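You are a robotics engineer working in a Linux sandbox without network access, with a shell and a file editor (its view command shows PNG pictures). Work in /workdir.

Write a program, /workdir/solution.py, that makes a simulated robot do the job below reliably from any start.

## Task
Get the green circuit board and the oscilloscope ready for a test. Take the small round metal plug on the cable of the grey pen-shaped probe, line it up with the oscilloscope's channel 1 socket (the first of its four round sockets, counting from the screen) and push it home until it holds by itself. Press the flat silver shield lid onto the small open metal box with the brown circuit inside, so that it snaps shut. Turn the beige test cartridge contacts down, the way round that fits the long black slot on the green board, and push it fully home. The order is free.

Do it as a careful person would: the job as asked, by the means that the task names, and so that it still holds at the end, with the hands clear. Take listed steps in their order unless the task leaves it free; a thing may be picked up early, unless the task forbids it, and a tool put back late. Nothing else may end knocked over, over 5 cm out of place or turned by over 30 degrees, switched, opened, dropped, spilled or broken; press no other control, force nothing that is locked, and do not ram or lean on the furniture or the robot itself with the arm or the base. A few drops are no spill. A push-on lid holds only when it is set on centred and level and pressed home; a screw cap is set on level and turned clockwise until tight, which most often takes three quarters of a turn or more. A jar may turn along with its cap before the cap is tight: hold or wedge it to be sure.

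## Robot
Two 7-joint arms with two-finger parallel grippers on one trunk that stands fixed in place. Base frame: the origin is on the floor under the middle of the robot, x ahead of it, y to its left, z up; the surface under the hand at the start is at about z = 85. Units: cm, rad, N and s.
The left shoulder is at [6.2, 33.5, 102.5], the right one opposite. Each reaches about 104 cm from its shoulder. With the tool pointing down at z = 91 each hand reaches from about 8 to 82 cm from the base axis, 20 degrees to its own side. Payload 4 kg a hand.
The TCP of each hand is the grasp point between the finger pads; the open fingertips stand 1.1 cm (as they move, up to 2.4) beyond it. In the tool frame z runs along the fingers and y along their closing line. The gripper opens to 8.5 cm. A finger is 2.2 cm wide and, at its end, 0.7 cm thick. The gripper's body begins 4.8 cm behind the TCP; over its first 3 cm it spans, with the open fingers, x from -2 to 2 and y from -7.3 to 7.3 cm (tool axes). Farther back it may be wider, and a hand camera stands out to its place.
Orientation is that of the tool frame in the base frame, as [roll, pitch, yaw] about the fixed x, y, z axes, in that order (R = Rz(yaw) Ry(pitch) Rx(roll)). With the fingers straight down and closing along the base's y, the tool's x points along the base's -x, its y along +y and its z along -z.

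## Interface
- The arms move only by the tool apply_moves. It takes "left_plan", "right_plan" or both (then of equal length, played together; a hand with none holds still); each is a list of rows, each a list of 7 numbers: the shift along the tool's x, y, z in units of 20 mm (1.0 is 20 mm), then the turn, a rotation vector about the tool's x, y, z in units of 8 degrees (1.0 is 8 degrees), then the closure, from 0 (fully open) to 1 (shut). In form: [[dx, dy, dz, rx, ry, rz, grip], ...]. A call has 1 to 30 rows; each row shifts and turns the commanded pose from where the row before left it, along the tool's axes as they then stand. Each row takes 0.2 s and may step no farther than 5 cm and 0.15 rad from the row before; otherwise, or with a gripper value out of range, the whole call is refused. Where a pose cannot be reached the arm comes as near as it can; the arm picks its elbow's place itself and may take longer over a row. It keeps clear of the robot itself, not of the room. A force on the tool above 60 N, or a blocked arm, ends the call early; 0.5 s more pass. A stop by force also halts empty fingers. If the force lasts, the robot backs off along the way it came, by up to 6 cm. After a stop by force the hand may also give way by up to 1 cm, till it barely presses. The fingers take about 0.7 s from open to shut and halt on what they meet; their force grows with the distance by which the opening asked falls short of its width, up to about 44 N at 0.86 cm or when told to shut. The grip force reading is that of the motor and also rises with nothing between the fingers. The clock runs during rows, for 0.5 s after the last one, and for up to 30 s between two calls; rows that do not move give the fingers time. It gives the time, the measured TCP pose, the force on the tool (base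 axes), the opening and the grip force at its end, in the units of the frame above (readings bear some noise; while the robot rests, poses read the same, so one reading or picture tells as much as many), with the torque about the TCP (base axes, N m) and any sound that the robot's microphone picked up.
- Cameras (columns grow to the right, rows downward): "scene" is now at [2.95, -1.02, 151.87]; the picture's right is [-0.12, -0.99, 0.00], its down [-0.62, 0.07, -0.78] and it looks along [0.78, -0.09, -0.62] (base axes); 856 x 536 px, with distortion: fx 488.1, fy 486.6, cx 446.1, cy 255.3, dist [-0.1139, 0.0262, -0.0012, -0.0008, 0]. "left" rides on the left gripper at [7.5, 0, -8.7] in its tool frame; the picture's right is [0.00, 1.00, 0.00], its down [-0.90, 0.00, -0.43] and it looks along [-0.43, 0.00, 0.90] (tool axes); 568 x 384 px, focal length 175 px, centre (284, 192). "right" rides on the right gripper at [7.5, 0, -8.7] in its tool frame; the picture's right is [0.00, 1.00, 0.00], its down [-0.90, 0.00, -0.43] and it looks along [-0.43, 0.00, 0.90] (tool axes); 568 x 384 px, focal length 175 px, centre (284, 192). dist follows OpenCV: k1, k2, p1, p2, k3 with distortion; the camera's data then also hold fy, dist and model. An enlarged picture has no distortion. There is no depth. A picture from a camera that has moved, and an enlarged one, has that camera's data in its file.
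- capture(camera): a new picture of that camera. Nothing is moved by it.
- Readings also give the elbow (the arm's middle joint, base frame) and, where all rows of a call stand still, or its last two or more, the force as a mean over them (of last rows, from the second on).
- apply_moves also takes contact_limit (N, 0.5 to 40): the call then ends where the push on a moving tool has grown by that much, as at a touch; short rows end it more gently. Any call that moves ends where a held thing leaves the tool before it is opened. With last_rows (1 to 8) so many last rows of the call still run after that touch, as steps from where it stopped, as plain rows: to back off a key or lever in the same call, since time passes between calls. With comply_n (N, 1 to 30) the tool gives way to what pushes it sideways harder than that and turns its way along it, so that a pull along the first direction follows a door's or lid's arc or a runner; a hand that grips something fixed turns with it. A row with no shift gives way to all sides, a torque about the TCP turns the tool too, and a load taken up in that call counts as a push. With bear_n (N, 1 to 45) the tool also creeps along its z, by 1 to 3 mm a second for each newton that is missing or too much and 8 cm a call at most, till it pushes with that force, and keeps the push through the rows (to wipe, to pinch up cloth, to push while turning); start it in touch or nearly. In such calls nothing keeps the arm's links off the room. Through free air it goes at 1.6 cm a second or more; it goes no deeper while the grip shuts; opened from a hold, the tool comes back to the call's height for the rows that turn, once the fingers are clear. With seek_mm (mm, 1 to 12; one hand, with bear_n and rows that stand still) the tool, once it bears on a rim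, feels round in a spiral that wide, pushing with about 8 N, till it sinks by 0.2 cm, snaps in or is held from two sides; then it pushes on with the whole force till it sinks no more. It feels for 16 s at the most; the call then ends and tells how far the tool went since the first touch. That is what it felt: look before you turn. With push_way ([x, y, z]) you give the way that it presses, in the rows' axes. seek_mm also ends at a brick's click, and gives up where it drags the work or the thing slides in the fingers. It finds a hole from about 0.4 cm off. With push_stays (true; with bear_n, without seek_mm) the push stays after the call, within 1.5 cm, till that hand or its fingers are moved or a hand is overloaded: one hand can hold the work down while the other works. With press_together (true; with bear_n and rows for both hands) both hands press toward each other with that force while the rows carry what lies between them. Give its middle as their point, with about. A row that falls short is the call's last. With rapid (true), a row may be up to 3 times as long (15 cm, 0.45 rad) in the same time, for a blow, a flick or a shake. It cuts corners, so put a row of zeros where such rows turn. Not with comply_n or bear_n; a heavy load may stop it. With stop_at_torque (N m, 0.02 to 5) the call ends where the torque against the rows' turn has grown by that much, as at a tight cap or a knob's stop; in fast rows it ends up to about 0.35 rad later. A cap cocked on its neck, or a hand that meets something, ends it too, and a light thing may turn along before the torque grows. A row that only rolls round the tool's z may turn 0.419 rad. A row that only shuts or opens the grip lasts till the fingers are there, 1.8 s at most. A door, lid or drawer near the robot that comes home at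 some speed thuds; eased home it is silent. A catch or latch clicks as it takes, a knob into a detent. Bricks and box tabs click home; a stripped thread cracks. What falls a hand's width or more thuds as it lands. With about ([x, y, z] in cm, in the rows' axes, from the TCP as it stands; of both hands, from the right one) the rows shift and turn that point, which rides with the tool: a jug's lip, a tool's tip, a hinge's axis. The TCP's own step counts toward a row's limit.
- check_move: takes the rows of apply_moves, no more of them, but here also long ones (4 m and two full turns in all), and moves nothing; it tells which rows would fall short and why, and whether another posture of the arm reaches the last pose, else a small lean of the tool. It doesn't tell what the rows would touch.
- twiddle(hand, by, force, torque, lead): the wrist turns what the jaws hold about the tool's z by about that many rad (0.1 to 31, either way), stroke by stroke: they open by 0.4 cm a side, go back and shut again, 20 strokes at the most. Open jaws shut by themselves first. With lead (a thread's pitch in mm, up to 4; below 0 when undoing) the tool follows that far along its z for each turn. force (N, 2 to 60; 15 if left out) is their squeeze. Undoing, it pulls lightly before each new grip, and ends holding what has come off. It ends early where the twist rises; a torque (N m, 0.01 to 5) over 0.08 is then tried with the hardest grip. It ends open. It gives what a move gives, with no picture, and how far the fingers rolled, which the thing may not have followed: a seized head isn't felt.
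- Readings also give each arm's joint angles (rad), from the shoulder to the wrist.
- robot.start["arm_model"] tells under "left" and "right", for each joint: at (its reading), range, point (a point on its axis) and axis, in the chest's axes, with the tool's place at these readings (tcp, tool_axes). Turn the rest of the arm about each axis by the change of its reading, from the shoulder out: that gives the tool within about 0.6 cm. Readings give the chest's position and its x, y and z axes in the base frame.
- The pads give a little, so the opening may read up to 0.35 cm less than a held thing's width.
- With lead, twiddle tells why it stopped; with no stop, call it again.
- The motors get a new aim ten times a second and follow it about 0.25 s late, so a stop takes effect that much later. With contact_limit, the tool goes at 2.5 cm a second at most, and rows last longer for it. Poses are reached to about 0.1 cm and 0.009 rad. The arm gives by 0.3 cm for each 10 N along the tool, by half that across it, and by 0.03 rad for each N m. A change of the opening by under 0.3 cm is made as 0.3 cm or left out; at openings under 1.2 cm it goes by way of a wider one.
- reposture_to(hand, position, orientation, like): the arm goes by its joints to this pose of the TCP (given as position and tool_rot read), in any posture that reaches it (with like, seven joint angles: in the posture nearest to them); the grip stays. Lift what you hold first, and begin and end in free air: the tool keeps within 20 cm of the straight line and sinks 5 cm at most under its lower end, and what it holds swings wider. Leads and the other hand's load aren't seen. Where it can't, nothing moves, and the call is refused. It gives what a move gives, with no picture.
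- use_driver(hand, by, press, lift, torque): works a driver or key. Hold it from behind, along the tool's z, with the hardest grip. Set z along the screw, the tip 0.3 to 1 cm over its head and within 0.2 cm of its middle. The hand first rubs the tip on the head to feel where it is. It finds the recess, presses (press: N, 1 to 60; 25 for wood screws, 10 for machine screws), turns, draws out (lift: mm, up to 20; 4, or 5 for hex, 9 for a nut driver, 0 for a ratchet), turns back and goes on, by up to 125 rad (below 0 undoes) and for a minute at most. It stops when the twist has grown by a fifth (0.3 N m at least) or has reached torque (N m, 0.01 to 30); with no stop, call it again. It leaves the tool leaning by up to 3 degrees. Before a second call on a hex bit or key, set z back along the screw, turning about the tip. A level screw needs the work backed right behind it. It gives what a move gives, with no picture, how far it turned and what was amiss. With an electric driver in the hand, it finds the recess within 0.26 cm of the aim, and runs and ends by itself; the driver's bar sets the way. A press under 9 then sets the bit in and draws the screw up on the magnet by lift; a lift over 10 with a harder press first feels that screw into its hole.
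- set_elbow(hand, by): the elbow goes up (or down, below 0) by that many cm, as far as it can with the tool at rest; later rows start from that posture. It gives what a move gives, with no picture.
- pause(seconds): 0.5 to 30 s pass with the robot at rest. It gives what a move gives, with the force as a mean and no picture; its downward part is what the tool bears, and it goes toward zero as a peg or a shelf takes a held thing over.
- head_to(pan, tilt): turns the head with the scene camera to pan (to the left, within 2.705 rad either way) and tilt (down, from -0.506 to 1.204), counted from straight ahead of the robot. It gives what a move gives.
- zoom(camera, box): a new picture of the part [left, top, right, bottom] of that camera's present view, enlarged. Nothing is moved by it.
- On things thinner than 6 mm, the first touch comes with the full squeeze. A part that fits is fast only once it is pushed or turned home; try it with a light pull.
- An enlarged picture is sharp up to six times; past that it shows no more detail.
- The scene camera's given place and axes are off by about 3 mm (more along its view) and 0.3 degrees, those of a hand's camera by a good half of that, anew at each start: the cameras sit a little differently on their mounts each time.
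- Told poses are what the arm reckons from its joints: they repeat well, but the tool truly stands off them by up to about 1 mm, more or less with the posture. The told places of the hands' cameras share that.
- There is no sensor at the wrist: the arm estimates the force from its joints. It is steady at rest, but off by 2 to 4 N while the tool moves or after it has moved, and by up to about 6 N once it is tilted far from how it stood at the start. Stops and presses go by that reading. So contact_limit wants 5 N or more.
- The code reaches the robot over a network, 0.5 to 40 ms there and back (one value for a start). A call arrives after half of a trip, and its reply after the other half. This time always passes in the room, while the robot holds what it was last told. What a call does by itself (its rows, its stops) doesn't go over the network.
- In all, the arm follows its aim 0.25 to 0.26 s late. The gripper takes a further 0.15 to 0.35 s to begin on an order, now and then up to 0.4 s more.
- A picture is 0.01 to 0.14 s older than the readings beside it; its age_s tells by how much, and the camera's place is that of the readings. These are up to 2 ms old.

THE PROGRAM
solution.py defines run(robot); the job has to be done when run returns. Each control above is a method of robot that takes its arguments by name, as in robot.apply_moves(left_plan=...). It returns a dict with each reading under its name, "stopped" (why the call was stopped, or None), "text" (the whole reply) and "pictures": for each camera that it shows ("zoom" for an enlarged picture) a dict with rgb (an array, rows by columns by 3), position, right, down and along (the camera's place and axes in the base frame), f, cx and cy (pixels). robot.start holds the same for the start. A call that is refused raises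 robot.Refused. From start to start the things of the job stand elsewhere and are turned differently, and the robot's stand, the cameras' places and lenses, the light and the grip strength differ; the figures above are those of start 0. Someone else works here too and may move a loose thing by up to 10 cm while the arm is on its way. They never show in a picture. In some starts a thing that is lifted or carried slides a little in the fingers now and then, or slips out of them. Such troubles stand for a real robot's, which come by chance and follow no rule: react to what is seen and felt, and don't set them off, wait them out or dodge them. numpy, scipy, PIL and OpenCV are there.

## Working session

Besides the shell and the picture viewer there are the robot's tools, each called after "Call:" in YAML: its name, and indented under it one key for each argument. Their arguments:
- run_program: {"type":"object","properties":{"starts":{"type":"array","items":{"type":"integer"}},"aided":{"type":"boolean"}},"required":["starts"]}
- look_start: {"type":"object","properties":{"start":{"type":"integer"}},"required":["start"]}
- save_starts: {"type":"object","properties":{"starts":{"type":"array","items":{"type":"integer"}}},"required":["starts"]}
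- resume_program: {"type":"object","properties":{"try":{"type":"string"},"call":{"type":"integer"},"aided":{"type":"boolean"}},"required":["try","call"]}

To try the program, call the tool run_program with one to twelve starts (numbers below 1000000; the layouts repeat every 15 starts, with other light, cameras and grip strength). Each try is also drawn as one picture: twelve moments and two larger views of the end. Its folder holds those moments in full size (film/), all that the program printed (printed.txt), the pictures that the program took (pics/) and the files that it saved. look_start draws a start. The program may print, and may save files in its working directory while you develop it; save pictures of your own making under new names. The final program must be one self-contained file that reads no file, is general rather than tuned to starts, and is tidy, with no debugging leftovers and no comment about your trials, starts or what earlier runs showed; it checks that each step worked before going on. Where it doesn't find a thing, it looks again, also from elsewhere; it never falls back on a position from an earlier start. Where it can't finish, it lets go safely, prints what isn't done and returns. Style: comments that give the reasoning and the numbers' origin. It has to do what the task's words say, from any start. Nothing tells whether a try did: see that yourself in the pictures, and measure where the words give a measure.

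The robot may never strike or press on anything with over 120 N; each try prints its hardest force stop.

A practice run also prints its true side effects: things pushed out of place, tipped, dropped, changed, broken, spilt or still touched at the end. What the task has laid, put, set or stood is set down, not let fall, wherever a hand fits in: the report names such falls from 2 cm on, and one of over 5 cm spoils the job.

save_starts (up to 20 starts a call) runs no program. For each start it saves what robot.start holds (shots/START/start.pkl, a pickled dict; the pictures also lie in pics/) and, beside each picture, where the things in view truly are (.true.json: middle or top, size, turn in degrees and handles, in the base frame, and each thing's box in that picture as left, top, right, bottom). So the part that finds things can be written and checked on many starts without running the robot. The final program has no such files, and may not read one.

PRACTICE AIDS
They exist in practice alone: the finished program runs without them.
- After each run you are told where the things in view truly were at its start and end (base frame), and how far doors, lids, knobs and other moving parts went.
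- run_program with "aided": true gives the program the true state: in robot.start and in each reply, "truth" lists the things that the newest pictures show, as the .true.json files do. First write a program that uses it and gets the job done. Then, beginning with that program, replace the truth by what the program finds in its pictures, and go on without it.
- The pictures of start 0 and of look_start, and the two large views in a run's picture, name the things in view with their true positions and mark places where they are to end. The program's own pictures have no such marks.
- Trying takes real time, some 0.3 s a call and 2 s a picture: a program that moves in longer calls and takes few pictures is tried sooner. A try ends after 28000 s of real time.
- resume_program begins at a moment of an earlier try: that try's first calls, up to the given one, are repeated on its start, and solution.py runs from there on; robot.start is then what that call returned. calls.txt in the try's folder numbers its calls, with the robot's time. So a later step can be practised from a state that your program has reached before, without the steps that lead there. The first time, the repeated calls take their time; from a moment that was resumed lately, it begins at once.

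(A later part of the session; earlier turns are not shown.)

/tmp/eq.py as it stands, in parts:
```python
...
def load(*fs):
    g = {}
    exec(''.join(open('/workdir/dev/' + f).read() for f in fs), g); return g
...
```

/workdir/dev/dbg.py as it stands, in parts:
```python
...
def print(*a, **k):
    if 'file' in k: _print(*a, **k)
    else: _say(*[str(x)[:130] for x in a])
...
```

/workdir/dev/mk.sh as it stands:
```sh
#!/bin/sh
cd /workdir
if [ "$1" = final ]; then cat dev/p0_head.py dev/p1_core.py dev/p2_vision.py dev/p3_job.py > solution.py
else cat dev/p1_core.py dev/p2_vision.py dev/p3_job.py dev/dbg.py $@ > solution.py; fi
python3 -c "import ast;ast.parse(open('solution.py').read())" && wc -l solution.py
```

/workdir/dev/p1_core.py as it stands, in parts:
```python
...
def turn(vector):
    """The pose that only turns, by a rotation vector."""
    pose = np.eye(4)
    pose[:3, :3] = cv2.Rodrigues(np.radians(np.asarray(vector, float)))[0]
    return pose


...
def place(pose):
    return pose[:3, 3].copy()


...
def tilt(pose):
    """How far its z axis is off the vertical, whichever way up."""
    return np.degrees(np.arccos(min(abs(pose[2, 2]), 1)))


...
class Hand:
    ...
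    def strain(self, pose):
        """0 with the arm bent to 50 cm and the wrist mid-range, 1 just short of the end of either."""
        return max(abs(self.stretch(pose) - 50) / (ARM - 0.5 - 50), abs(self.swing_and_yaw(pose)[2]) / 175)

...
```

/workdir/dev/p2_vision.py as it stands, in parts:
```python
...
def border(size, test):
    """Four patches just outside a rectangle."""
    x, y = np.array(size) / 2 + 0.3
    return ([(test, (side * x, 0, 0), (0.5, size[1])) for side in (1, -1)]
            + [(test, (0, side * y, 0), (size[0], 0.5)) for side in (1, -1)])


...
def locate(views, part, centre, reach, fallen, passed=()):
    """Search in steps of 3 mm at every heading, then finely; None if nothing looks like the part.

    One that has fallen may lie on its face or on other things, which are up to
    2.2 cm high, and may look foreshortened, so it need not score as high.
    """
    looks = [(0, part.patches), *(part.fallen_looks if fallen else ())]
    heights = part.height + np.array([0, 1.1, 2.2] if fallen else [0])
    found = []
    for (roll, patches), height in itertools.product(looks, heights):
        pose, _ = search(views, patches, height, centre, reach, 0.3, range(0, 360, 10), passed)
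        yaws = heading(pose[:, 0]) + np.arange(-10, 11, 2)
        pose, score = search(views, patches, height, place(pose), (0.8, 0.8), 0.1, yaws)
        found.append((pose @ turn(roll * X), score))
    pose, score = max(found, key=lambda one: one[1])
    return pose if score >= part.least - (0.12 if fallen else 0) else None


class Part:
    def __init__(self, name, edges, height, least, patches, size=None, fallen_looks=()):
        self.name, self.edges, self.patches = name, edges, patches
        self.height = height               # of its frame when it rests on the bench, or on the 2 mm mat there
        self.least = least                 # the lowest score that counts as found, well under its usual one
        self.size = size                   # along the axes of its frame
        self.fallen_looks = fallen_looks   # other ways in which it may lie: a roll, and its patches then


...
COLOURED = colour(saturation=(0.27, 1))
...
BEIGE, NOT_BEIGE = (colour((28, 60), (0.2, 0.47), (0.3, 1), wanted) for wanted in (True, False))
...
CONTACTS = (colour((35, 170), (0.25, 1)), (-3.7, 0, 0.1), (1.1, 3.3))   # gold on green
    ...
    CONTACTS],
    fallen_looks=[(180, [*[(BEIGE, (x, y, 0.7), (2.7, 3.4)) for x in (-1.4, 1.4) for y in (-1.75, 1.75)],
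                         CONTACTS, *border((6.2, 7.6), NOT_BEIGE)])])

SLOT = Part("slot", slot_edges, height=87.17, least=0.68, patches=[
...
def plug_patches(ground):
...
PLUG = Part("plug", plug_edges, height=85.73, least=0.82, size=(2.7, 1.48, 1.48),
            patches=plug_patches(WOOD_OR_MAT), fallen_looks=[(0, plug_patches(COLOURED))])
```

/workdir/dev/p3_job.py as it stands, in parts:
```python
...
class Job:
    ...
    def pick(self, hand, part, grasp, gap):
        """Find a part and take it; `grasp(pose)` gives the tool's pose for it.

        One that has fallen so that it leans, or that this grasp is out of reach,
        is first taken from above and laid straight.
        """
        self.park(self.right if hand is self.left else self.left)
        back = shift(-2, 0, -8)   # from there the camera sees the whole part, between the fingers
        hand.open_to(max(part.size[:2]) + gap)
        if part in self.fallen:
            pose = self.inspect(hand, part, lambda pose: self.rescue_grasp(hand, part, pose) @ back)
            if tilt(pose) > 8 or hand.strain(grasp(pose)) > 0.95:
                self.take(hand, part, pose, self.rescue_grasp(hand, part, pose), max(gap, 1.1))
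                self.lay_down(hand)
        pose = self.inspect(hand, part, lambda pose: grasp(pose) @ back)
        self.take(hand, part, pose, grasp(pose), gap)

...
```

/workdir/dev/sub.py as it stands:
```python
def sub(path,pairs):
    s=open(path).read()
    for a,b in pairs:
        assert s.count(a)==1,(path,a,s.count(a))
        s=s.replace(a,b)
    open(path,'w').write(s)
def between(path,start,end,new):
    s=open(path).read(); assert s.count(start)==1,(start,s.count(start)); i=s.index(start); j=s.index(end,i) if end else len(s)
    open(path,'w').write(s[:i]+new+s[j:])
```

View /workdir/view/m.png

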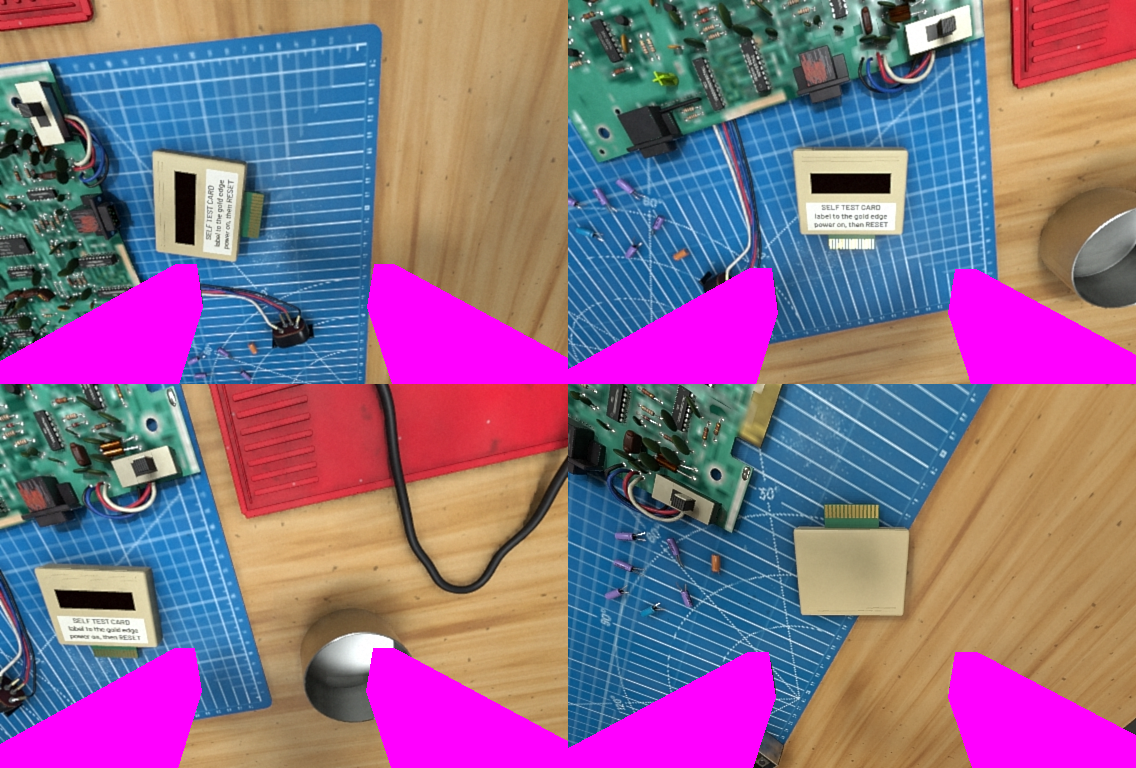

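```bash
cd /workdir; python3 - <<'E'
import pickle, numpy as np
s=pickle.load(open('shots/0/start.pkl','rb'))
m=s['arm_model']['left']
print(m.keys() if isinstance(m,dict) else type(m))
for j in m['joints']: print(np.round(j['range'],2), np.round(j['point'],1))
L1,L2=42.08,31.43
for z in (87,93,104):
  for r in (35,45,55,62,68):
    out=[]
    for back in np.arange(0,60,1):
        b=np.radians(back); w=np.array([r+30.95*np.sin(b), z+30.95*np.cos(b)-102.5]); d=np.linalg.norm(w)
        if d>73.4: out.append((back,'reach')); break
        a=np.arctan2(w[1],w[0])-np.arccos((d*d+L2*L2-L1*L1)/(2*d*L2))   # forearm elevation, elbow up
        bend=np.degrees(a)+90+back
        if bend>120: out.append((back,'q6')); break
    print(z,r,out)
E
grep -h "locate plug" runs/034_start70/log.txt runs/032_start7[012]/log.txt | cut -c1-120 | head -50
```

```text
dict_keys(['at', 'range', 'point', 'axis', 'slides', 'tcp', 'tool_axes'])
 32.0 locate plug head [ 71.1  -49.    85.73   2.     1.  ] [0.98]
 42.6 locate plug v4 [ 70.3  -49.    85.73   2.     1.  ] [0.95]
 67.3 locate plug v8 [ 55.53 -42.48  85.73  26.     1.  ] [0.89 0.87 0.86 0.9  0.89 0.88]
 70.3 locate plug v9 [ 55.53 -42.58  85.73  26.     1.  ] [0.93 0.9  0.87 0.93 0.9  0.88]
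 76.2 locate plug v11 [ 55.94 -42.23  85.73  32.     1.  ] [0.9  0.89 0.88 0.91 0.89 0.89]
 90.0 locate plug v14 [ 55.62 -42.46  85.73  26.     1.  ] [0.88 0.88 0.87 0.91 0.89 0.88]
 92.8 locate plug v15 [ 55.62 -42.56  85.73  26.     1.  ] [0.92 0.89 0.87 0.92 0.9  0.87]
 98.9 locate plug v17 [ 55.83 -42.27  85.73  32.     1.  ] [0.9  0.88 0.87 0.9  0.89 0.88]
 32.3 locate plug head [ 71.   -49.    85.73   2.     1.  ] [0.98]
 42.7 locate plug v4 [ 70.3  -49.    85.73   2.     1.  ] [0.96]
 67.7 locate plug v8 [ 55.66 -42.31  85.73  10.     1.  ] [0.96 0.94 0.9 ]
 69.6 locate plug v9 [ 55.76 -42.31  85.73  10.     1.  ] [0.96 0.93 0.89]
100.9 locate plug v12 [ 36.99 -20.07  85.73  90.     1.  ] [0.96 0.93 0.89]
131.2 locate plug v15 [ 36.99 -20.09  85.73  90.     1.  ] [0.97 0.93 0.89]
160.5 locate plug v18 [ 36.99 -20.01  85.73  90.     1.  ] [0.97 0.94 0.89]
190.6 locate plug v21 [ 36.97 -20.03  85.73  90.     1.  ] [0.97 0.93 0.88]
220.2 locate plug v24 [ 36.9  -20.02  85.73  92.     1.  ] [0.97 0.94 0.89]
250.4 locate plug v27 [ 37.05 -20.12  85.73  90.     1.  ] [0.97 0.94 0.89]
279.9 locate plug v30 [ 37.04 -20.11  85.73  90.     1.  ] [0.97 0.93 0.89]
309.3 locate plug v33 [ 37.03 -19.98  85.73  90.     1.  ] [0.97 0.93 0.88]
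339.2 locate plug v36 [ 36.99 -19.98  85.73  90.     1.  ] [0.97 0.93 0.88]
368.2 locate plug v39 [ 37.01 -20.03  85.73  90.     1.  ] [0.97 0.93 0.89]
 31.2 locate plug head [ 70.8  -49.    85.73   2.     1.  ] [0.99]
 42.0 locate plug v4 [ 70.4  -49.    85.73   2.     1.  ] [0.97]
 67.8 locate plug v8 [ 45.3  -11.48  85.73 -14.     1.  ] [0.86 0.84 0.83]
 70.0 locate plug v9 [ 37.9   -5.28  85.73 -12.     1.  ] [0.85 0.85 0.84]
 72.4 locate plug v10 [ 27.3  -11.18  85.73  30.     1.  ] [0.93 0.92 0.91]
 75.1 locate plug v11 [ 17.7  -10.58  86.83   0.     1.  ] [0.84 0.85 0.85]
 78.0 locate plug v12 None [0.28 0.32 0.36]
 92.2 locate plug head [  74.5     2.62   87.93 -156.      1.  ] [0.74 0.74 0.78]
101.8 locate plug v13 [65.    3.42 85.73 86.    1.  ] [0.83 0.79 0.76]
 30.1 locate plug head [ 70.7  -53.7   85.73   2.     1.  ] [0.98]
 39.8 locate plug v3 [ 70.6  -54.1   85.73   2.     1.  ] [0.97]
 67.1 locate plug v7 [  73.68   13.91   85.73 -142.      1.  ] [0.82 0.79 0.78]
 70.0 locate plug v8 [  74.18   13.61   85.73 -160.      1.  ] [0.81 0.8  0.81]
 82.0 locate plug v11 [ 75.64  13.99  85.73 -16.     1.  ] [0.84 0.82 0.79]
 85.3 locate plug v12 [ 75.64  13.99  85.73 -18.     1.  ] [0.84 0.81 0.78]
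104.4 locate plug head [  71.58   13.21   87.93 -162.      1.  ] [0.84 0.86 0.87]
114.2 locate plug v14 [ 75.68  13.81  85.73 -14.     1.  ] [0.84 0.82 0.8 ]
116.9 locate plug v15 [ 75.68  14.01  85.73 -16.     1.  ] [0.83 0.81 0.78]
136.1 locate plug head [ 75.58  13.71  85.73 -20.     1.  ] [0.86 0.85 0.85]
160.2 locate plug v17 [ 75.78  13.31  85.73 -22.     1.  ] [0.86 0.84 0.78]
163.8 locate plug v19 [ 75.78  13.31  85.73 -22.     1.  ] [0.86 0.83 0.8 ]
186.6 locate plug head [ 75.58  13.61  85.73 -22.     1.  ] [0.86 0.86 0.86]
199.4 locate plug v21 [ 75.68  13.41  85.73 -20.     1.  ] [0.86 0.83 0.79]
203.1 locate plug v23 [ 75.68  13.41  85.73 -20.     1.  ] [0.86 0.83 0.76]
222.8 locate plug head [  71.48   13.21   87.93 -162.      1.  ] [0.85 0.86 0.86]
234.6 locate plug v25 [ 75.68  13.71  85.73 -14.     1.  ] [0.82 0.81 0.78]
237.3 locate plug v26 [ 75.68  14.01  85.73 -18.     1.  ] [0.83 0.8  0.78]
256.3 locate plug head [  71.58   13.31   87.93 -162.      1.  ] [0.85 0.85 0.87]Traceback (most recent call last):
  File "<stdin>", line 5, in <module>
KeyError: 'joints'
```

```bash
cd /workdir; python3 - <<'E'
import pickle, numpy as np
s=pickle.load(open('shots/0/start.pkl','rb'))
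m=s['arm_model']['left']
print(np.degrees(m['range']).round()); print(np.round(m['point'],1))
lim=np.degrees(m['range'])[5][1]
L1,L2=42.08,31.43
for z in (87,93,104):
  for r in (35,45,55,62,68):
    out=[]
    for back in np.arange(0,60,1):
        b=np.radians(back); w=np.array([r+30.95*np.sin(b), z+30.95*np.cos(b)-102.5]); d=np.linalg.norm(w)
        if d>73.4: out.append((back,'reach')); break
        a=np.arctan2(w[1],w[0])-np.arccos((d*d+L2*L2-L1*L1)/(2*d*L2))   # forearm elevation, elbow up
        bend=np.degrees(a)+90+back
        if bend>lim: out.append((back,'q6')); break
    print(z,r,out)
E
```

```text
[[-175.  175.]
 [-126.  126.]
 [-175.  175.]
 [   2.  145.]
 [-175.  175.]
 [-117.  117.]
 [-175.  175.]]
[[  6.   33.  -12.8]
 [  6.2  33.5   0. ]
 [  7.2  33.7  21. ]
 [  7.5  32.9  42. ]
 [ 24.2  23.1  49.7]
 [ 32.9  18.3  53.6]
 [ 32.9  18.3  36.8]]
87 35 []
87 45 [(np.int64(49), 'q6')]
87 55 [(np.int64(32), 'q6')]
87 62 [(np.int64(20), 'reach')]
87 68 [(np.int64(8), 'reach')]
93 35 []
93 45 [(np.int64(44), 'q6')]
93 55 [(np.int64(28), 'q6')]
93 62 [(np.int64(16), 'q6')]
93 68 [(np.int64(5), 'reach')]
104 35 [(np.int64(44), 'q6')]
104 45 [(np.int64(31), 'q6')]
104 55 [(np.int64(18), 'q6')]
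104 62 [(np.int64(7), 'q6')]
104 68 [(np.int64(0), 'reach')]
```

```bash
cd /workdir; cat > /tmp/e.py <<'E'
exec(open('dev/sub.py').read())
sub('dev/p2_vision.py', [
("""    looks = [(0, part.patches), *(part.fallen_looks if fallen else ())]
""", """    looks = [(0, part.least, part.patches), *(part.fallen_looks if fallen else ())]
"""),
("for (roll, patches), height in", "for (roll, least, patches), height in"),
("""        found.append((pose @ turn(roll * X), score))
    pose, score = max(found, key=lambda one: one[1])
    return pose if score >= part.least - (0.12 if fallen else 0) else None
""", """        found.append((pose @ turn(roll * X), score - least))
    pose, surplus = max(found, key=lambda one: one[1])
    return pose if surplus >= (-0.12 if fallen else 0) else None
"""),
("# other ways in which it may lie: a roll, and its patches then", "# other ways in which it may lie: a roll, a lowest score, patches"),
("""    fallen_looks=[(180, [*[(BEIGE, (x, y, 0.7), (2.7, 3.4)) for x in (-1.4, 1.4) for y in (-1.75, 1.75)],
                         CONTACTS, *border((6.2, 7.6), NOT_BEIGE)])])
""", """    # Its plain back has to score higher, for pale wood looks much like it.
    fallen_looks=[(180, 0.9, [*[(BEIGE, (x, y, 0.7), (2.7, 3.4)) for x in (-1.4, 1.4) for y in (-1.75, 1.75)],
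                              CONTACTS, *border((6.2, 7.6), NOT_BEIGE)])])
"""),
("fallen_looks=[(0, plug_patches(COLOURED))]", "fallen_looks=[(0, 0.82, plug_patches(COLOURED))]"),
])
sub('dev/p3_job.py', [
("""            if tilt(pose) > 8 or hand.strain(grasp(pose)) > 0.95:
""", """            # Fingers that point back toward the shoulder by 20 degrees may bend the wrist to its end.
            inward = (hand.shoulder - place(pose))[:2]
            backward = grasp(pose)[:2, 2] @ inward / norm(inward) > np.sin(np.radians(20))
            if tilt(pose) > 8 or backward or hand.strain(grasp(pose)) > 0.95:
"""),
])
E
python3 /tmp/e.py; sh dev/mk.sh dev/inj5.py; awk 'length>120' dev/p[0-3]_*[a-z].py | wc -l
```

```text
1554 solution.py
0
```

Call:
run_program:
  starts: [60,64,68,58,59,71,83,84,85,88]

```text
start 60: the program ran to its end; ended at 470 s after 307 calls; force stops 0; side effects: none; picture: runs/035_start60/film.png
truly, at the start (base frame, cm): probe plug middle [71.3, -54.0, 85.7], turned -90.0 degrees; oscilloscope middle [96.7, 7.8, 94.3], turned -90.0 degrees; modulator box middle [64.5, 37.0, 86.4], turned -173.0 degrees; circuit board middle [57.8, 4.2, 86.3], turned -84.0 degrees; scrap tin middle [48.5, -14.0, 87.0], turned -90.0 degrees; board power switch middle [47.0, 10.9, 87.3], slid to 0.0 (shut 0.0, open 0.5)
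truly, at the end (base frame, cm): probe plug middle [88.8, 5.8, 88.3], turned -90.0 degrees; oscilloscope middle [96.9, 7.9, 94.3], turned -89.0 degrees; modulator box middle [64.5, 37.0, 86.4], turned -173.0 degrees; circuit board middle [57.8, 4.2, 86.3], turned -84.0 degrees; frequency button middle [91.1, 22.0, 98.4], slid to -0.0 (shut 0.0, open 0.2); peak volts button middle [91.1, 22.0, 96.4], slid to -0.0 (shut 0.0, open 0.2); trace up button middle [91.1, 22.0, 94.4], slid to -0.0 (shut 0.0, open 0.2); auto button middle [91.5, -2.3, 99.2], slid to -0.0 (shut 0.0, open 0.2); volts knob middle [90.8, 1.1, 94.0], turned to 0.0 degrees (shut 0.0, open 270.0); trace down button middle [91.1, 22.0, 92.4], slid to -0.0 (shut 0.0, open 0.2); run stop button middle [91.5, -5.7, 99.2], slid to -0.0 (shut 0.0, open 0.2); timebase knob middle [90.9, -2.7, 94.0], turned to 0.0 degrees (shut 0.0, open 270.0); oscilloscope power button middle [91.2, 20.6, 88.0], slid to -0.0 (shut 0.0, open 0.2); test cartridge middle [51.4, 2.8, 89.9], turned -85.0 degrees; spent carbon filter middle [95.3, 34.2, 102.4], turned -90.0 degrees; trigger level knob middle [90.9, -6.2, 94.0], turned to 135.0 degrees (shut 0.0, open 270.0)
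truly, parts that move: board power switch slides from 0 (shut) to 5 (open) mm: 0 at the start, 0 to 0 on the way, 0 at the end; frequency button slides from 0 (shut) to 2 (open) mm: -0 at the start, -0 to -0 on the way, -0 at the end; peak volts button slides from 0 (shut) to 2 (open) mm: -0 at the start, -0 to -0 on the way, -0 at the end; auto button slides from 0 (shut) to 2 (open) mm: -0 at the start, -0 to -0 on the way, -0 at the end; volts knob turns from 0 (shut) to 270 (open) degrees: 0 at the start, 0 to 0 on the way, 0 at the end; output button slides from 0 (shut) to 2 (open) mm: -0 at the start, -0 to -0 on the way, -0 at the end; voltage dial turns from 0 (shut) to 270 (open) degrees: 0 at the start, 0 to 0 on the way, 0 at the end; channel switch slides from 0 (shut) to 4 (open) mm: -0 at the start, -0 to -0 on the way, 0 at the end
262.1 #170 Trouble: the left hand cannot reach [40. 36. 91.].
470.4 #307 All three steps are done.

start 64: the program ran to its end; ended at 635 s after 404 calls; force stops 0; side effects: none; picture: runs/035_start64/film.png
truly, at the start (base frame, cm): probe plug middle [71.3, -54.0, 85.7], turned -90.0 degrees; oscilloscope middle [96.7, 7.8, 94.3], turned -90.0 degrees; modulator box middle [47.4, 6.1, 86.4], turned 178.0 degrees; circuit board middle [75.7, 7.9, 86.3], turned 6.0 degrees; scrap tin middle [48.5, -14.0, 87.0], turned -90.0 degrees; power connector middle [54.7, 14.6, 86.2], turned -161.0 degrees
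truly, at the end (base frame, cm): probe plug middle [88.9, 5.9, 88.3], turned -90.0 degrees; oscilloscope middle [96.8, 7.9, 94.3], turned -89.0 degrees; modulator box middle [47.4, 6.1, 86.4], turned 178.0 degrees; circuit board middle [75.4, 5.4, 86.3], turned 6.0 degrees; frequency button middle [91.1, 22.0, 98.4], slid to -0.0 (shut 0.0, open 0.2); peak volts button middle [91.1, 22.0, 96.4], slid to -0.0 (shut 0.0, open 0.2); test cartridge middle [77.0, -1.2, 89.9], turned 6.0 degrees; trace up button middle [91.1, 22.0, 94.4], slid to -0.0 (shut 0.0, open 0.2); auto button middle [91.4, -2.3, 99.2], slid to -0.0 (shut 0.0, open 0.2); volts knob middle [90.8, 1.1, 94.0], turned to -0.0 degrees (shut 0.0, open 270.0); trace down button middle [91.1, 22.0, 92.4], slid to -0.0 (shut 0.0, open 0.2); run stop button middle [91.4, -5.7, 99.2], slid to -0.0 (shut 0.0, open 0.2); timebase knob middle [90.8, -2.7, 94.0], turned to -0.0 degrees (shut 0.0, open 270.0); wire middle [61.3, 10.1, 85.5]; wire middle [61.3, 10.7, 85.4]; wire middle [61.0, 10.2, 85.4]
truly, parts that move: auto button slides from 0 (shut) to 2 (open) mm: -0 at the start, -0 to -0 on the way, -0 at the end; volts knob turns from 0 (shut) to 270 (open) degrees: 0 at the start, 0 to 0 on the way, -0 at the end; channel switch slides from 0 (shut) to 4 (open) mm: -0 at the start, -0 to -0 on the way, 0 at the end; board power switch slides from 0 (shut) to 5 (open) mm: 0 at the start, 0 to 0 on the way, 0 at the end; frequency button slides from 0 (shut) to 2 (open) mm: -0 at the start, -0 to -0 on the way, -0 at the end; peak volts button slides from 0 (shut) to 2 (open) mm: -0 at the start, -0 to -0 on the way, -0 at the end; trace up button slides from 0 (shut) to 2 (open) mm: -0 at the start, -0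 to -0 on the way, -0 at the end; output button slides from 0 (shut) to 2 (open) mm: -0 at the start, -0 to -0 on the way, -0 at the end
258.8 #170 Trouble: the left hand cannot reach [40. 36. 91.].
260.7 #172 Trouble: the left hand cannot reach [40. 36. 91.].
262.8 #174 Trouble: the left hand cannot reach [40. 36. 91.].
264.6 #176 Trouble: the left hand cannot reach [40. 36. 91.].
635.3 #404 All three steps are done.

start 68: the program ran to its end; ended at 208 s after 122 calls; force stops 0; side effects: none; picture: runs/035_start68/film.png
truly, at the start (base frame, cm): probe plug middle [71.3, -64.0, 85.7], turned -90.0 degrees; oscilloscope middle [96.6, -2.2, 94.3], turned -90.0 degrees; modulator box middle [47.7, 23.2, 86.4], turned 67.0 degrees; circuit board middle [66.7, -4.4, 86.3], turned -90.0 degrees; scrap tin middle [48.5, -24.0, 87.0], turned -90.0 degrees
truly, at the end (base frame, cm): probe plug middle [71.3, -64.0, 85.7], turned -90.0 degrees; oscilloscope middle [96.6, -2.2, 94.3], turned -90.0 degrees; modulator box middle [47.7, 23.2, 86.4], turned 67.0 degrees; circuit board middle [66.8, -4.4, 86.3], turned -90.0 degrees; test cartridge middle [60.2, -5.2, 89.9], turned -90.0 degrees; board power switch middle [56.7, 3.3, 87.3], slid to 0.0 (shut 0.0, open 0.5); pulled capacitor middle [54.6, 6.8, 85.5], turned 105.0 degrees; pulled capacitor middle [57.1, 7.3, 85.5], turned 129.0 degrees; pulled capacitor middle [60.0, 7.5, 85.5], turned -154.0 degrees; pulled capacitor middle [56.0, 9.9, 85.5], turned -56.0 degrees; pulled capacitor middle [59.8, 9.8, 85.5], turned -178.0 degrees; scrap tin middle [48.5, -24.0, 87.0], turned -90.0 degrees; pulled capacitor middle [57.8, 12.3, 85.5], turned -127.0 degrees; pulled capacitor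 middle [60.2, 12.0, 85.5], turned -131.0 degrees; wire middle [71.4, 9.7, 85.4]; wire middle [71.6, 9.9, 85.4]
truly, parts that move: channel switch slides from 0 (shut) to 4 (open) mm: 0 at the start, 0 to 0 on the way, 0 at the end; voltage dial turns from 0 (shut) to 270 (open) degrees: 0 at the start, 0 to 0 on the way, 0 at the end; extractor switch turns from 0 (shut) to 24 (open) degrees: -0 at the start, -0 to -0 on the way, -0 at the end; output button slides from 0 (shut) to 2 (open) mm: -0 at the start, -0 to -0 on the way, -0 at the end; eraser start button slides from 0 (shut) to 2 (open) mm: -0 at the start, -0 to -0 on the way, -0 at the end; reset button slides from 0 (shut) to 2 (open) mm: -0 at the start, -0 to -0 on the way, -0 at the end; volts knob turns from 0 (shut) to 270 (open) degrees: 0 at the start, 0 to 0 on the way, 0 at the end; timebase knob turns from 0 (shut) to 270 (open) degrees: 0 at the start, 0 to 0 on the way, 0 at the end
 85.3 #53 STAGED DROP ('cartR', 0.45) [48.84 -3.85 95.85]
 87.6 #55 Trouble: staged drop.
202.8 #118 result True

start 58: the program ran to its end; ended at 206 s after 125 calls; force stops 0; side effects: none; picture: runs/035_start58/film.png
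truly, at the start (base frame, cm): probe plug middle [71.3, -54.0, 85.7], turned -90.0 degrees; oscilloscope middle [96.7, 7.8, 94.3], turned -90.0 degrees; modulator box middle [59.2, 32.5, 86.4], turned -175.0 degrees; circuit board middle [71.4, 6.0, 86.3], turned 2.0 degrees; scrap tin middle [48.5, -14.0, 87.0], turned -90.0 degrees; power connector middle [51.0, 14.4, 86.2], turned -166.0 degrees; wire middle [56.2, 10.2, 85.4]
truly, at the end (base frame, cm): probe plug middle [71.3, -54.0, 85.7], turned -90.0 degrees; oscilloscope middle [96.7, 7.8, 94.3], turned -90.0 degrees; modulator box middle [59.2, 32.5, 86.4], turned -175.0 degrees; circuit board middle [71.5, 6.0, 86.3], turned 2.0 degrees; test cartridge middle [72.4, -0.5, 89.9], turned 2.0 degrees; wire middle [57.2, 10.3, 85.4]; wire middle [56.2, 10.2, 85.4]; wire middle [57.0, 10.5, 85.4]; wire middle [57.4, 10.9, 85.4]; iron cord middle [69.6, -16.9, 87.2]; scrap tin middle [48.5, -14.0, 87.0], turned -90.0 degrees; power connector middle [51.0, 14.4, 86.2], turned -165.0 degrees; pulled capacitor middle [57.1, 17.3, 85.5], turned 129.0 degrees; pulled capacitor middle [54.6, 16.8, 85.5], turned 105.0 degrees; pulled capacitor middle [60.0, 17.5, 85.5], turned -154.0 degrees; pulled capacitor middle [59.8, 19.8, 85.5], turned -178.0 degrees
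truly, parts that move: output button slides from 0 (shut) to 2 (open) mm: -0 at the start, -0 to -0 on the way, -0 at the end; voltage dial turns from 0 (shut) to 270 (open) degrees: 0 at the start, 0 to 0 on the way, 0 at the end; extractor switch turns from 0 (shut) to 24 (open) degrees: -0 at the start, -0 to -0 on the way, -0 at the end; board power switch slides from 0 (shut) to 5 (open) mm: 0 at the start, 0 to 0 on the way, 0 at the end; volts knob turns from 0 (shut) to 270 (open) degrees: 0 at the start, 0 to 0 on the way, 0 at the end; trigger level knob turns from 0 (shut) to 270 (open) degrees: 135 at the start, 135 to 135 on the way, 135 at the end; auto button slides from 0 (shut) to 2 (open) mm: -0 at the start, -0 to -0 on the way, -0 at the end; run stop button slides from 0 (shut) to 2 (open) mm: -0 at the start, -0 to -0 on the way, -0 at the end
 88.2 #53 STAGED DROP ('cartR', 0.3) [50.24  0.81 95.88]
 90.6 #55 Trouble: staged drop.
200.7 #121 result True

start 59: the program ran to its end; ended at 277 s after 158 calls; force stops 0; side effects: none; picture: runs/035_start59/film.png
truly, at the start (base frame, cm): probe plug middle [71.3, -54.0, 85.7], turned -90.0 degrees; oscilloscope middle [96.7, 7.8, 94.3], turned -90.0 degrees; modulator box middle [60.0, 27.6, 86.4], turned -25.0 degrees; circuit board middle [69.1, 4.2, 86.3], turned -86.0 degrees; scrap tin middle [48.5, -14.0, 87.0], turned -90.0 degrees
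truly, at the end (base frame, cm): probe plug middle [71.3, -54.0, 85.7], turned -90.0 degrees; oscilloscope middle [96.7, 7.8, 94.3], turned -90.0 degrees; modulator box middle [60.0, 27.6, 86.4], turned -25.0 degrees; circuit board middle [69.1, 4.2, 86.3], turned -86.0 degrees; test cartridge middle [62.7, 3.0, 89.9], turned -86.0 degrees; reset button middle [59.4, -3.8, 86.7], slid to -0.0 (shut 0.0, open 0.2); board power switch middle [58.6, 11.3, 87.3], slid to 0.0 (shut 0.0, open 0.5); scrap tin middle [48.5, -14.0, 87.0], turned -90.0 degrees; pulled capacitor middle [54.6, 16.8, 85.5], turned 105.0 degrees; pulled capacitor middle [57.1, 17.3, 85.5], turned 129.0 degrees; pulled capacitor middle [60.0, 17.5, 85.5], turned -154.0 degrees; pulled capacitor middle [56.0, 19.9, 85.5], turned -56.0 degrees; pulled capacitor middle [59.8, 19.8, 85.5], turned -178.0 degrees; iron cord middle [69.6, -16.9, 87.2]; wire middle [72.8, 18.6, 85.4]; wire middle [73.0, 18.9, 85.4]
truly, parts that move: output button slides from 0 (shut) to 2 (open) mm: -0 at the start, -0 to -0 on the way, -0 at the end; voltage dial turns from 0 (shut) to 270 (open) degrees: 0 at the start, 0 to 0 on the way, 0 at the end; extractor switch turns from 0 (shut) to 24 (open) degrees: -0 at the start, -0 to -0 on the way, -0 at the end; timebase knob turns from 0 (shut) to 270 (open) degrees: 0 at the start, 0 to 0 on the way, 0 at the end; auto button slides from 0 (shut) to 2 (open) mm: -0 at the start, -0 to -0 on the way, -0 at the end; run stop button slides from 0 (shut) to 2 (open) mm: -0 at the start, -0 to -0 on the way, -0 at the end; volts knob turns from 0 (shut) to 270 (open) degrees: 0 at the start, 0 to 0 on the way, 0 at the end; reset button slides from 0 (shut) to 2 (open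) mm: -0 at the start, -0 to -0 on the way, -0 at the end
 88.1 #53 STAGED DROP ('cartR', 0.8) [58.54 -2.11 95.87]
 90.4 #55 Trouble: staged drop.
271.9 #154 result True

start 71: the program ran to its end; ended at 313 s after 193 calls; force stops 0; side effects: none; picture: runs/035_start71/film.png
truly, at the start (base frame, cm): probe plug middle [71.3, -49.0, 85.7], turned -90.0 degrees; oscilloscope middle [96.7, 12.8, 94.3], turned -90.0 degrees; modulator box middle [52.2, 29.8, 86.4], turned 14.0 degrees; circuit board middle [69.8, 8.7, 86.3], turned -89.0 degrees; scrap tin middle [48.5, -9.0, 87.0], turned -90.0 degrees
truly, at the end (base frame, cm): probe plug middle [37.1, -4.3, 85.7], turned 0.0 degrees; oscilloscope middle [96.7, 12.8, 94.3], turned -90.0 degrees; modulator box middle [52.2, 29.8, 86.4], turned 14.0 degrees; circuit board middle [69.8, 8.7, 86.3], turned -89.0 degrees; scrap tin middle [48.5, -9.0, 87.0], turned -90.0 degrees; probe cable middle [50.6, -27.8, 85.4]; new carbon filter middle [36.6, -55.4, 85.6], turned -5.0 degrees; iron cord middle [69.6, -11.9, 87.2]
truly, parts that move: channel switch slides from 0 (shut) to 4 (open) mm: 0 at the start, 0 to 0 on the way, 0 at the end; temperature dial turns from 0 (shut) to 270 (open) degrees: 0 at the start, 0 to 0 on the way, 0 at the end; trigger level knob turns from 0 (shut) to 270 (open) degrees: 135 at the start, 135 to 135 on the way, 135 at the end; reset button slides from 0 (shut) to 2 (open) mm: -0 at the start, -0 to -0 on the way, -0 at the end
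 58.4 #38 STAGED DROP ('plug', 2) [ 55.08 -15.05  97.01]
 60.6 #40 Trouble: staged drop.
 95.8 #61 Trouble: stopped in row 7 (right hand): the arm was blocked (upper arm on something outside); the commanded pose is now the measur
107.9 #68 Trouble: stopped in row 7 (right hand): the arm was blocked (upper arm on something outside); the commanded pose is now the measur
138.6 #88 Trouble: stopped in row 8 (right hand): the arm was blocked (upper arm on something outside); the commanded pose is now the measur
178.6 #110 Trouble: stopped in row 8 (right hand): the arm was blocked (upper arm on something outside); the commanded pose is now the measur
189.7 #117 Trouble: stopped in row 8 (right hand): the arm was blocked (upper arm on something outside); the commanded pose is now the measur
201.6 #124 Trouble: stopped in row 8 (right hand): the arm was blocked (upper arm on something outside); the commanded pose is now the measur
213.2 #131 Trouble: stopped in row 8 (right hand): the arm was blocked (upper arm on something outside); the commanded pose is now the measur
271.4 #166 Trouble: stopped in row 8 (right hand): the arm was blocked (upper arm on something outside); the commanded pose is now the measur
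283.2 #173 Trouble: stopped in row 8 (right hand): the arm was blocked (upper arm on something outside); the commanded pose is now the measur
294.6 #180 Trouble: stopped in row 7 (right hand): the arm was blocked (upper arm on something outside); the commanded pose is now the measur
304.9 #187 Trouble: stopped in row 8 (right hand): the arm was blocked (upper arm on something outside); the commanded pose is now the measur
307.5 #189 result False

start 83: the program ran to its end; ended at 206 s after 122 calls; force stops 0; side effects: none; picture: runs/035_start83/film.png
truly, at the start (base frame, cm): probe plug middle [71.3, -64.0, 85.7], turned -90.0 degrees; oscilloscope middle [96.6, -2.2, 94.3], turned -90.0 degrees; modulator box middle [47.7, 23.2, 86.4], turned 67.0 degrees; circuit board middle [66.7, -4.4, 86.3], turned -90.0 degrees; scrap tin middle [48.5, -24.0, 87.0], turned -90.0 degrees
truly, at the end (base frame, cm): probe plug middle [71.3, -64.0, 85.7], turned -90.0 degrees; oscilloscope middle [96.6, -2.2, 94.3], turned -90.0 degrees; modulator box middle [47.7, 23.2, 86.4], turned 67.0 degrees; circuit board middle [66.7, -4.4, 86.3], turned -90.0 degrees; test cartridge middle [60.2, -5.2, 89.9], turned -90.0 degrees; board power switch middle [56.7, 3.3, 87.3], slid to 0.0 (shut 0.0, open 0.5); pulled capacitor middle [54.6, 6.8, 85.5], turned 105.0 degrees; pulled capacitor middle [57.1, 7.3, 85.5], turned 129.0 degrees; pulled capacitor middle [60.0, 7.5, 85.5], turned -154.0 degrees; pulled capacitor middle [56.0, 9.9, 85.5], turned -56.0 degrees; pulled capacitor middle [59.8, 9.8, 85.5], turned -178.0 degrees; scrap tin middle [48.5, -24.0, 87.0], turned -90.0 degrees; pulled capacitor middle [57.8, 12.3, 85.5], turned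 -127.0 degrees; pulled capacitor middle [60.2, 12.0, 85.5], turned -131.0 degrees; wire middle [71.4, 9.7, 85.4]; wire middle [71.6, 10.0, 85.4]
truly, parts that move: channel switch slides from 0 (shut) to 4 (open) mm: 0 at the start, 0 to 0 on the way, 0 at the end; voltage dial turns from 0 (shut) to 270 (open) degrees: 0 at the start, 0 to 0 on the way, 0 at the end; extractor switch turns from 0 (shut) to 24 (open) degrees: -0 at the start, -0 to -0 on the way, -0 at the end; output button slides from 0 (shut) to 2 (open) mm: -0 at the start, -0 to -0 on the way, -0 at the end; reset button slides from 0 (shut) to 2 (open) mm: -0 at the start, -0 to -0 on the way, -0 at the end; board power switch slides from 0 (shut) to 5 (open) mm: 0 at the start, 0 to 0 on the way, 0 at the end; volts knob turns from 0 (shut) to 270 (open) degrees: 0 at the start, 0 to 0 on the way, 0 at the end; timebase knob turns from 0 (shut) to 270 (open) degrees: 0 at the start, 0 to 0 on the way, 0 at the end
 86.0 #53 STAGED DROP ('cartR', 0.45) [48.81 -3.89 95.72]
 88.2 #55 Trouble: staged drop.
201.0 #118 result True

start 84: the program ran to its end; ended at 999 s after 558 calls; force stops 0; side effects: none; picture: runs/035_start84/film.png
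truly, at the start (base frame, cm): probe plug middle [71.3, -54.0, 85.7], turned -90.0 degrees; oscilloscope middle [96.7, 7.8, 94.3], turned -90.0 degrees; modulator box middle [65.1, 37.3, 86.4], turned -142.0 degrees; circuit board middle [66.7, 5.6, 86.3], turned -90.0 degrees; scrap tin middle [48.5, -14.0, 87.0], turned -90.0 degrees; reset button middle [56.5, -1.7, 86.7], slid to -0.0 (shut 0.0, open 0.2); board power switch middle [56.6, 13.3, 87.3], slid to 0.0 (shut 0.0, open 0.5)
truly, at the end (base frame, cm): probe plug middle [71.3, -54.0, 85.7], turned -90.0 degrees; oscilloscope middle [96.7, 7.8, 94.3], turned -90.0 degrees; modulator box middle [65.1, 37.3, 86.4], turned -142.0 degrees; circuit board middle [66.7, 5.6, 86.3], turned -90.0 degrees; new carbon filter middle [34.0, -63.8, 85.6], turned 0.0 degrees
truly, parts that move: reset button slides from 0 (shut) to 2 (open) mm: -0 at the start, -0 to -0 on the way, -0 at the end; board power switch slides from 0 (shut) to 5 (open) mm: 0 at the start, 0 to 0 on the way, 0 at the end; output button slides from 0 (shut) to 2 (open) mm: -0 at the start, -0 to -0 on the way, -0 at the end; voltage dial turns from 0 (shut) to 270 (open) degrees: 0 at the start, 0 to 0 on the way, 0 at the end; extractor switch turns from 0 (shut) to 24 (open) degrees: -0 at the start, -0 to -0 on the way, -0 at the end; oscilloscope power button slides from 0 (shut) to 2 (open) mm: -0 at the start, -0 to -0 on the way, -0 at the end; auto button slides from 0 (shut) to 2 (open) mm: -0 at the start, -0 to -0 on the way, -0 at the end; run stop button slides from 0 (shut) to 2 (open) mm: -0 at the start, -0 to -0 on the way, -0 at the end
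 87.7 #53 STAGED DROP ('cartR', 1) [59.29 -1.26 95.79]
 89.9 #55 Trouble: staged drop.
195.2 #120 Trouble: the cartridge is nowhere to be seen.
274.4 #161 Trouble: the cartridge is nowhere to be seen.
355.0 #202 Trouble: the cartridge is nowhere to be seen.
440.4 #255 Trouble: the cartridge is nowhere to be seen.
514.8 #296 Trouble: the cartridge is nowhere to be seen.
591.9 #337 Trouble: the cartridge is nowhere to be seen.
667.9 #378 Trouble: the cartridge is nowhere to be seen.
753.1 #431 Trouble: the cartridge is nowhere to be seen.
827.8 #472 Trouble: the cartridge is nowhere to be seen.
903.8 #513 Trouble: the cartridge is nowhere to be seen.
981.7 #554 Trouble: the cartridge is nowhere to be seen.
981.7 #554 result False

start 85: the program ran to its end; ended at 261 s after 170 calls; force stops 0; side effects: none; picture: runs/035_start85/film.png
truly, at the start (base frame, cm): probe plug middle [71.3, -49.0, 85.7], turned -90.0 degrees; oscilloscope middle [96.7, 12.8, 94.3], turned -90.0 degrees; modulator box middle [63.7, 36.0, 86.4], turned 104.0 degrees; circuit board middle [66.7, 10.6, 86.3], turned -90.0 degrees; scrap tin middle [48.5, -9.0, 87.0], turned -90.0 degrees; board power switch middle [56.6, 18.3, 87.3], slid to 0.0 (shut 0.0, open 0.5)
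truly, at the end (base frame, cm): probe plug middle [88.8, 10.9, 88.4], turned 6.0 degrees; oscilloscope middle [96.8, 12.8, 94.3], turned -89.0 degrees; modulator box middle [63.7, 36.0, 86.4], turned 104.0 degrees; circuit board middle [66.7, 10.6, 86.3], turned -90.0 degrees; frequency button middle [91.1, 27.0, 98.4], slid to -0.0 (shut 0.0, open 0.2); peak volts button middle [91.1, 27.0, 96.4], slid to -0.0 (shut 0.0, open 0.2); trace up button middle [91.1, 27.0, 94.4], slid to -0.0 (shut 0.0, open 0.2); auto button middle [91.3, 2.7, 99.2], slid to -0.0 (shut 0.0, open 0.2); trace down button middle [91.1, 27.0, 92.4], slid to -0.0 (shut 0.0, open 0.2); volts knob middle [90.7, 6.1, 94.0], turned to 0.0 degrees (shut 0.0, open 270.0); run stop button middle [91.3, -0.7, 99.2], slid to -0.0 (shut 0.0, open 0.2); timebase knob middle [90.7, 2.3, 94.0], turned to 0.0 degrees (shut 0.0, open 270.0); oscilloscope power button middle [91.1, 25.6, 88.0], slid to -0.0 (shut 0.0, open 0.2); board power switch middle [56.6, 18.3, 87.3], slid to 0.0 (shut 0.0, open 0.5); wire middle [72.0, 24.5, 85.4]; wire middle [71.4, 24.7, 85.4]
truly, parts that move: board power switch slides from 0 (shut) to 5 (open) mm: 0 at the start, 0 to 0 on the way, 0 at the end; temperature dial turns from 0 (shut) to 270 (open) degrees: 0 at the start, 0 to 0 on the way, 0 at the end; trigger level knob turns from 0 (shut) to 270 (open) degrees: 135 at the start, 135 to 135 on the way, 135 at the end; volts knob turns from 0 (shut) to 270 (open) degrees: 0 at the start, 0 to 0 on the way, 0 at the end; timebase knob turns from 0 (shut) to 270 (open) degrees: 0 at the start, 0 to 0 on the way, 0 at the end; auto button slides from 0 (shut) to 2 (open) mm: -0 at the start, -0 to -0 on the way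, -0 at the end; run stop button slides from 0 (shut) to 2 (open) mm: -0 at the start, -0 to -0 on the way, -0 at the end; oscilloscope power button slides from 0 (shut) to 2 (open) mm: -0 at the start, -0 to -0 on the way, -0 at the end
 55.5 #37 STAGED DROP ('plug', 1) [ 55.97 -42.95  96.94]
 57.8 #39 Trouble: staged drop.
 79.3 #52 Trouble: the plug is no longer under the hand.
102.3 #66 Trouble: the plug is no longer under the hand.
125.9 #80 Trouble: the plug is no longer under the hand.
180.6 #112 Trouble: the right hand missed the plug.
255.1 #166 result True

start 88: the program ran to its end; ended at 209 s after 125 calls; force stops 0; side effects: none; picture: runs/035_start88/film.png
truly, at the start (base frame, cm): probe plug middle [71.3, -54.0, 85.7], turned -90.0 degrees; oscilloscope middle [96.6, 7.8, 94.3], turned -90.0 degrees; modulator box middle [59.2, 32.5, 86.4], turned -175.0 degrees; circuit board middle [71.4, 6.0, 86.3], turned 2.0 degrees; scrap tin middle [48.5, -14.0, 87.0], turned -90.0 degrees; power connector middle [51.0, 14.4, 86.2], turned -166.0 degrees; board power switch middle [63.9, -4.3, 87.3], slid to 0.0 (shut 0.0, open 0.5)
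truly, at the end (base frame, cm): probe plug middle [71.3, -54.0, 85.7], turned -90.0 degrees; oscilloscope middle [96.7, 7.8, 94.3], turned -90.0 degrees; modulator box middle [59.2, 32.5, 86.4], turned -175.0 degrees; circuit board middle [71.5, 6.1, 86.3], turned 2.0 degrees; test cartridge middle [72.5, -0.5, 89.9], turned 2.0 degrees; board power switch middle [64.1, -4.2, 87.3], slid to 0.0 (shut 0.0, open 0.5); wire middle [57.2, 10.2, 85.4]; wire middle [57.0, 10.5, 85.4]; wire middle [57.4, 10.8, 85.4]; wire middle [56.2, 10.2, 85.4]; iron cord middle [69.6, -16.8, 87.2]; power connector middle [51.2, 14.4, 86.2], turned -170.0 degrees; scrap tin middle [48.5, -14.0, 87.0], turned -90.0 degrees; pulled capacitor middle [57.1, 17.3, 85.5], turned 129.0 degrees; pulled capacitor middle [60.0, 17.5, 85.5], turned -154.0 degrees; pulled capacitor middle [54.6, 16.8, 85.5], turned 105.0 degrees
truly, parts that move: board power switch slides from 0 (shut) to 5 (open) mm: 0 at the start, 0 to 0 on the way, 0 at the end; output button slides from 0 (shut) to 2 (open) mm: -0 at the start, -0 to -0 on the way, -0 at the end; voltage dial turns from 0 (shut) to 270 (open) degrees: 0 at the start, 0 to 0 on the way, 0 at the end; extractor switch turns from 0 (shut) to 24 (open) degrees: -0 at the start, -0 to -0 on the way, -0 at the end; oscilloscope power button slides from 0 (shut) to 2 (open) mm: -0 at the start, -0 to -0 on the way, -0 at the end; volts knob turns from 0 (shut) to 270 (open) degrees: 0 at the start, 0 to 0 on the way, 0 at the end; timebase knob turns from 0 (shut) to 270 (open) degrees: 0 at the start, 0 to 0 on the way, 0 at the end; trigger level knob turns from 0 (shut) to 270 (open) degrees: 135 at the start, 135 to 135 on the way, 135 at the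 end
 87.5 #53 STAGED DROP ('cartR', 0.3) [50.68  0.86 95.72]
 89.8 #55 Trouble: staged drop.
203.2 #121 result True
```

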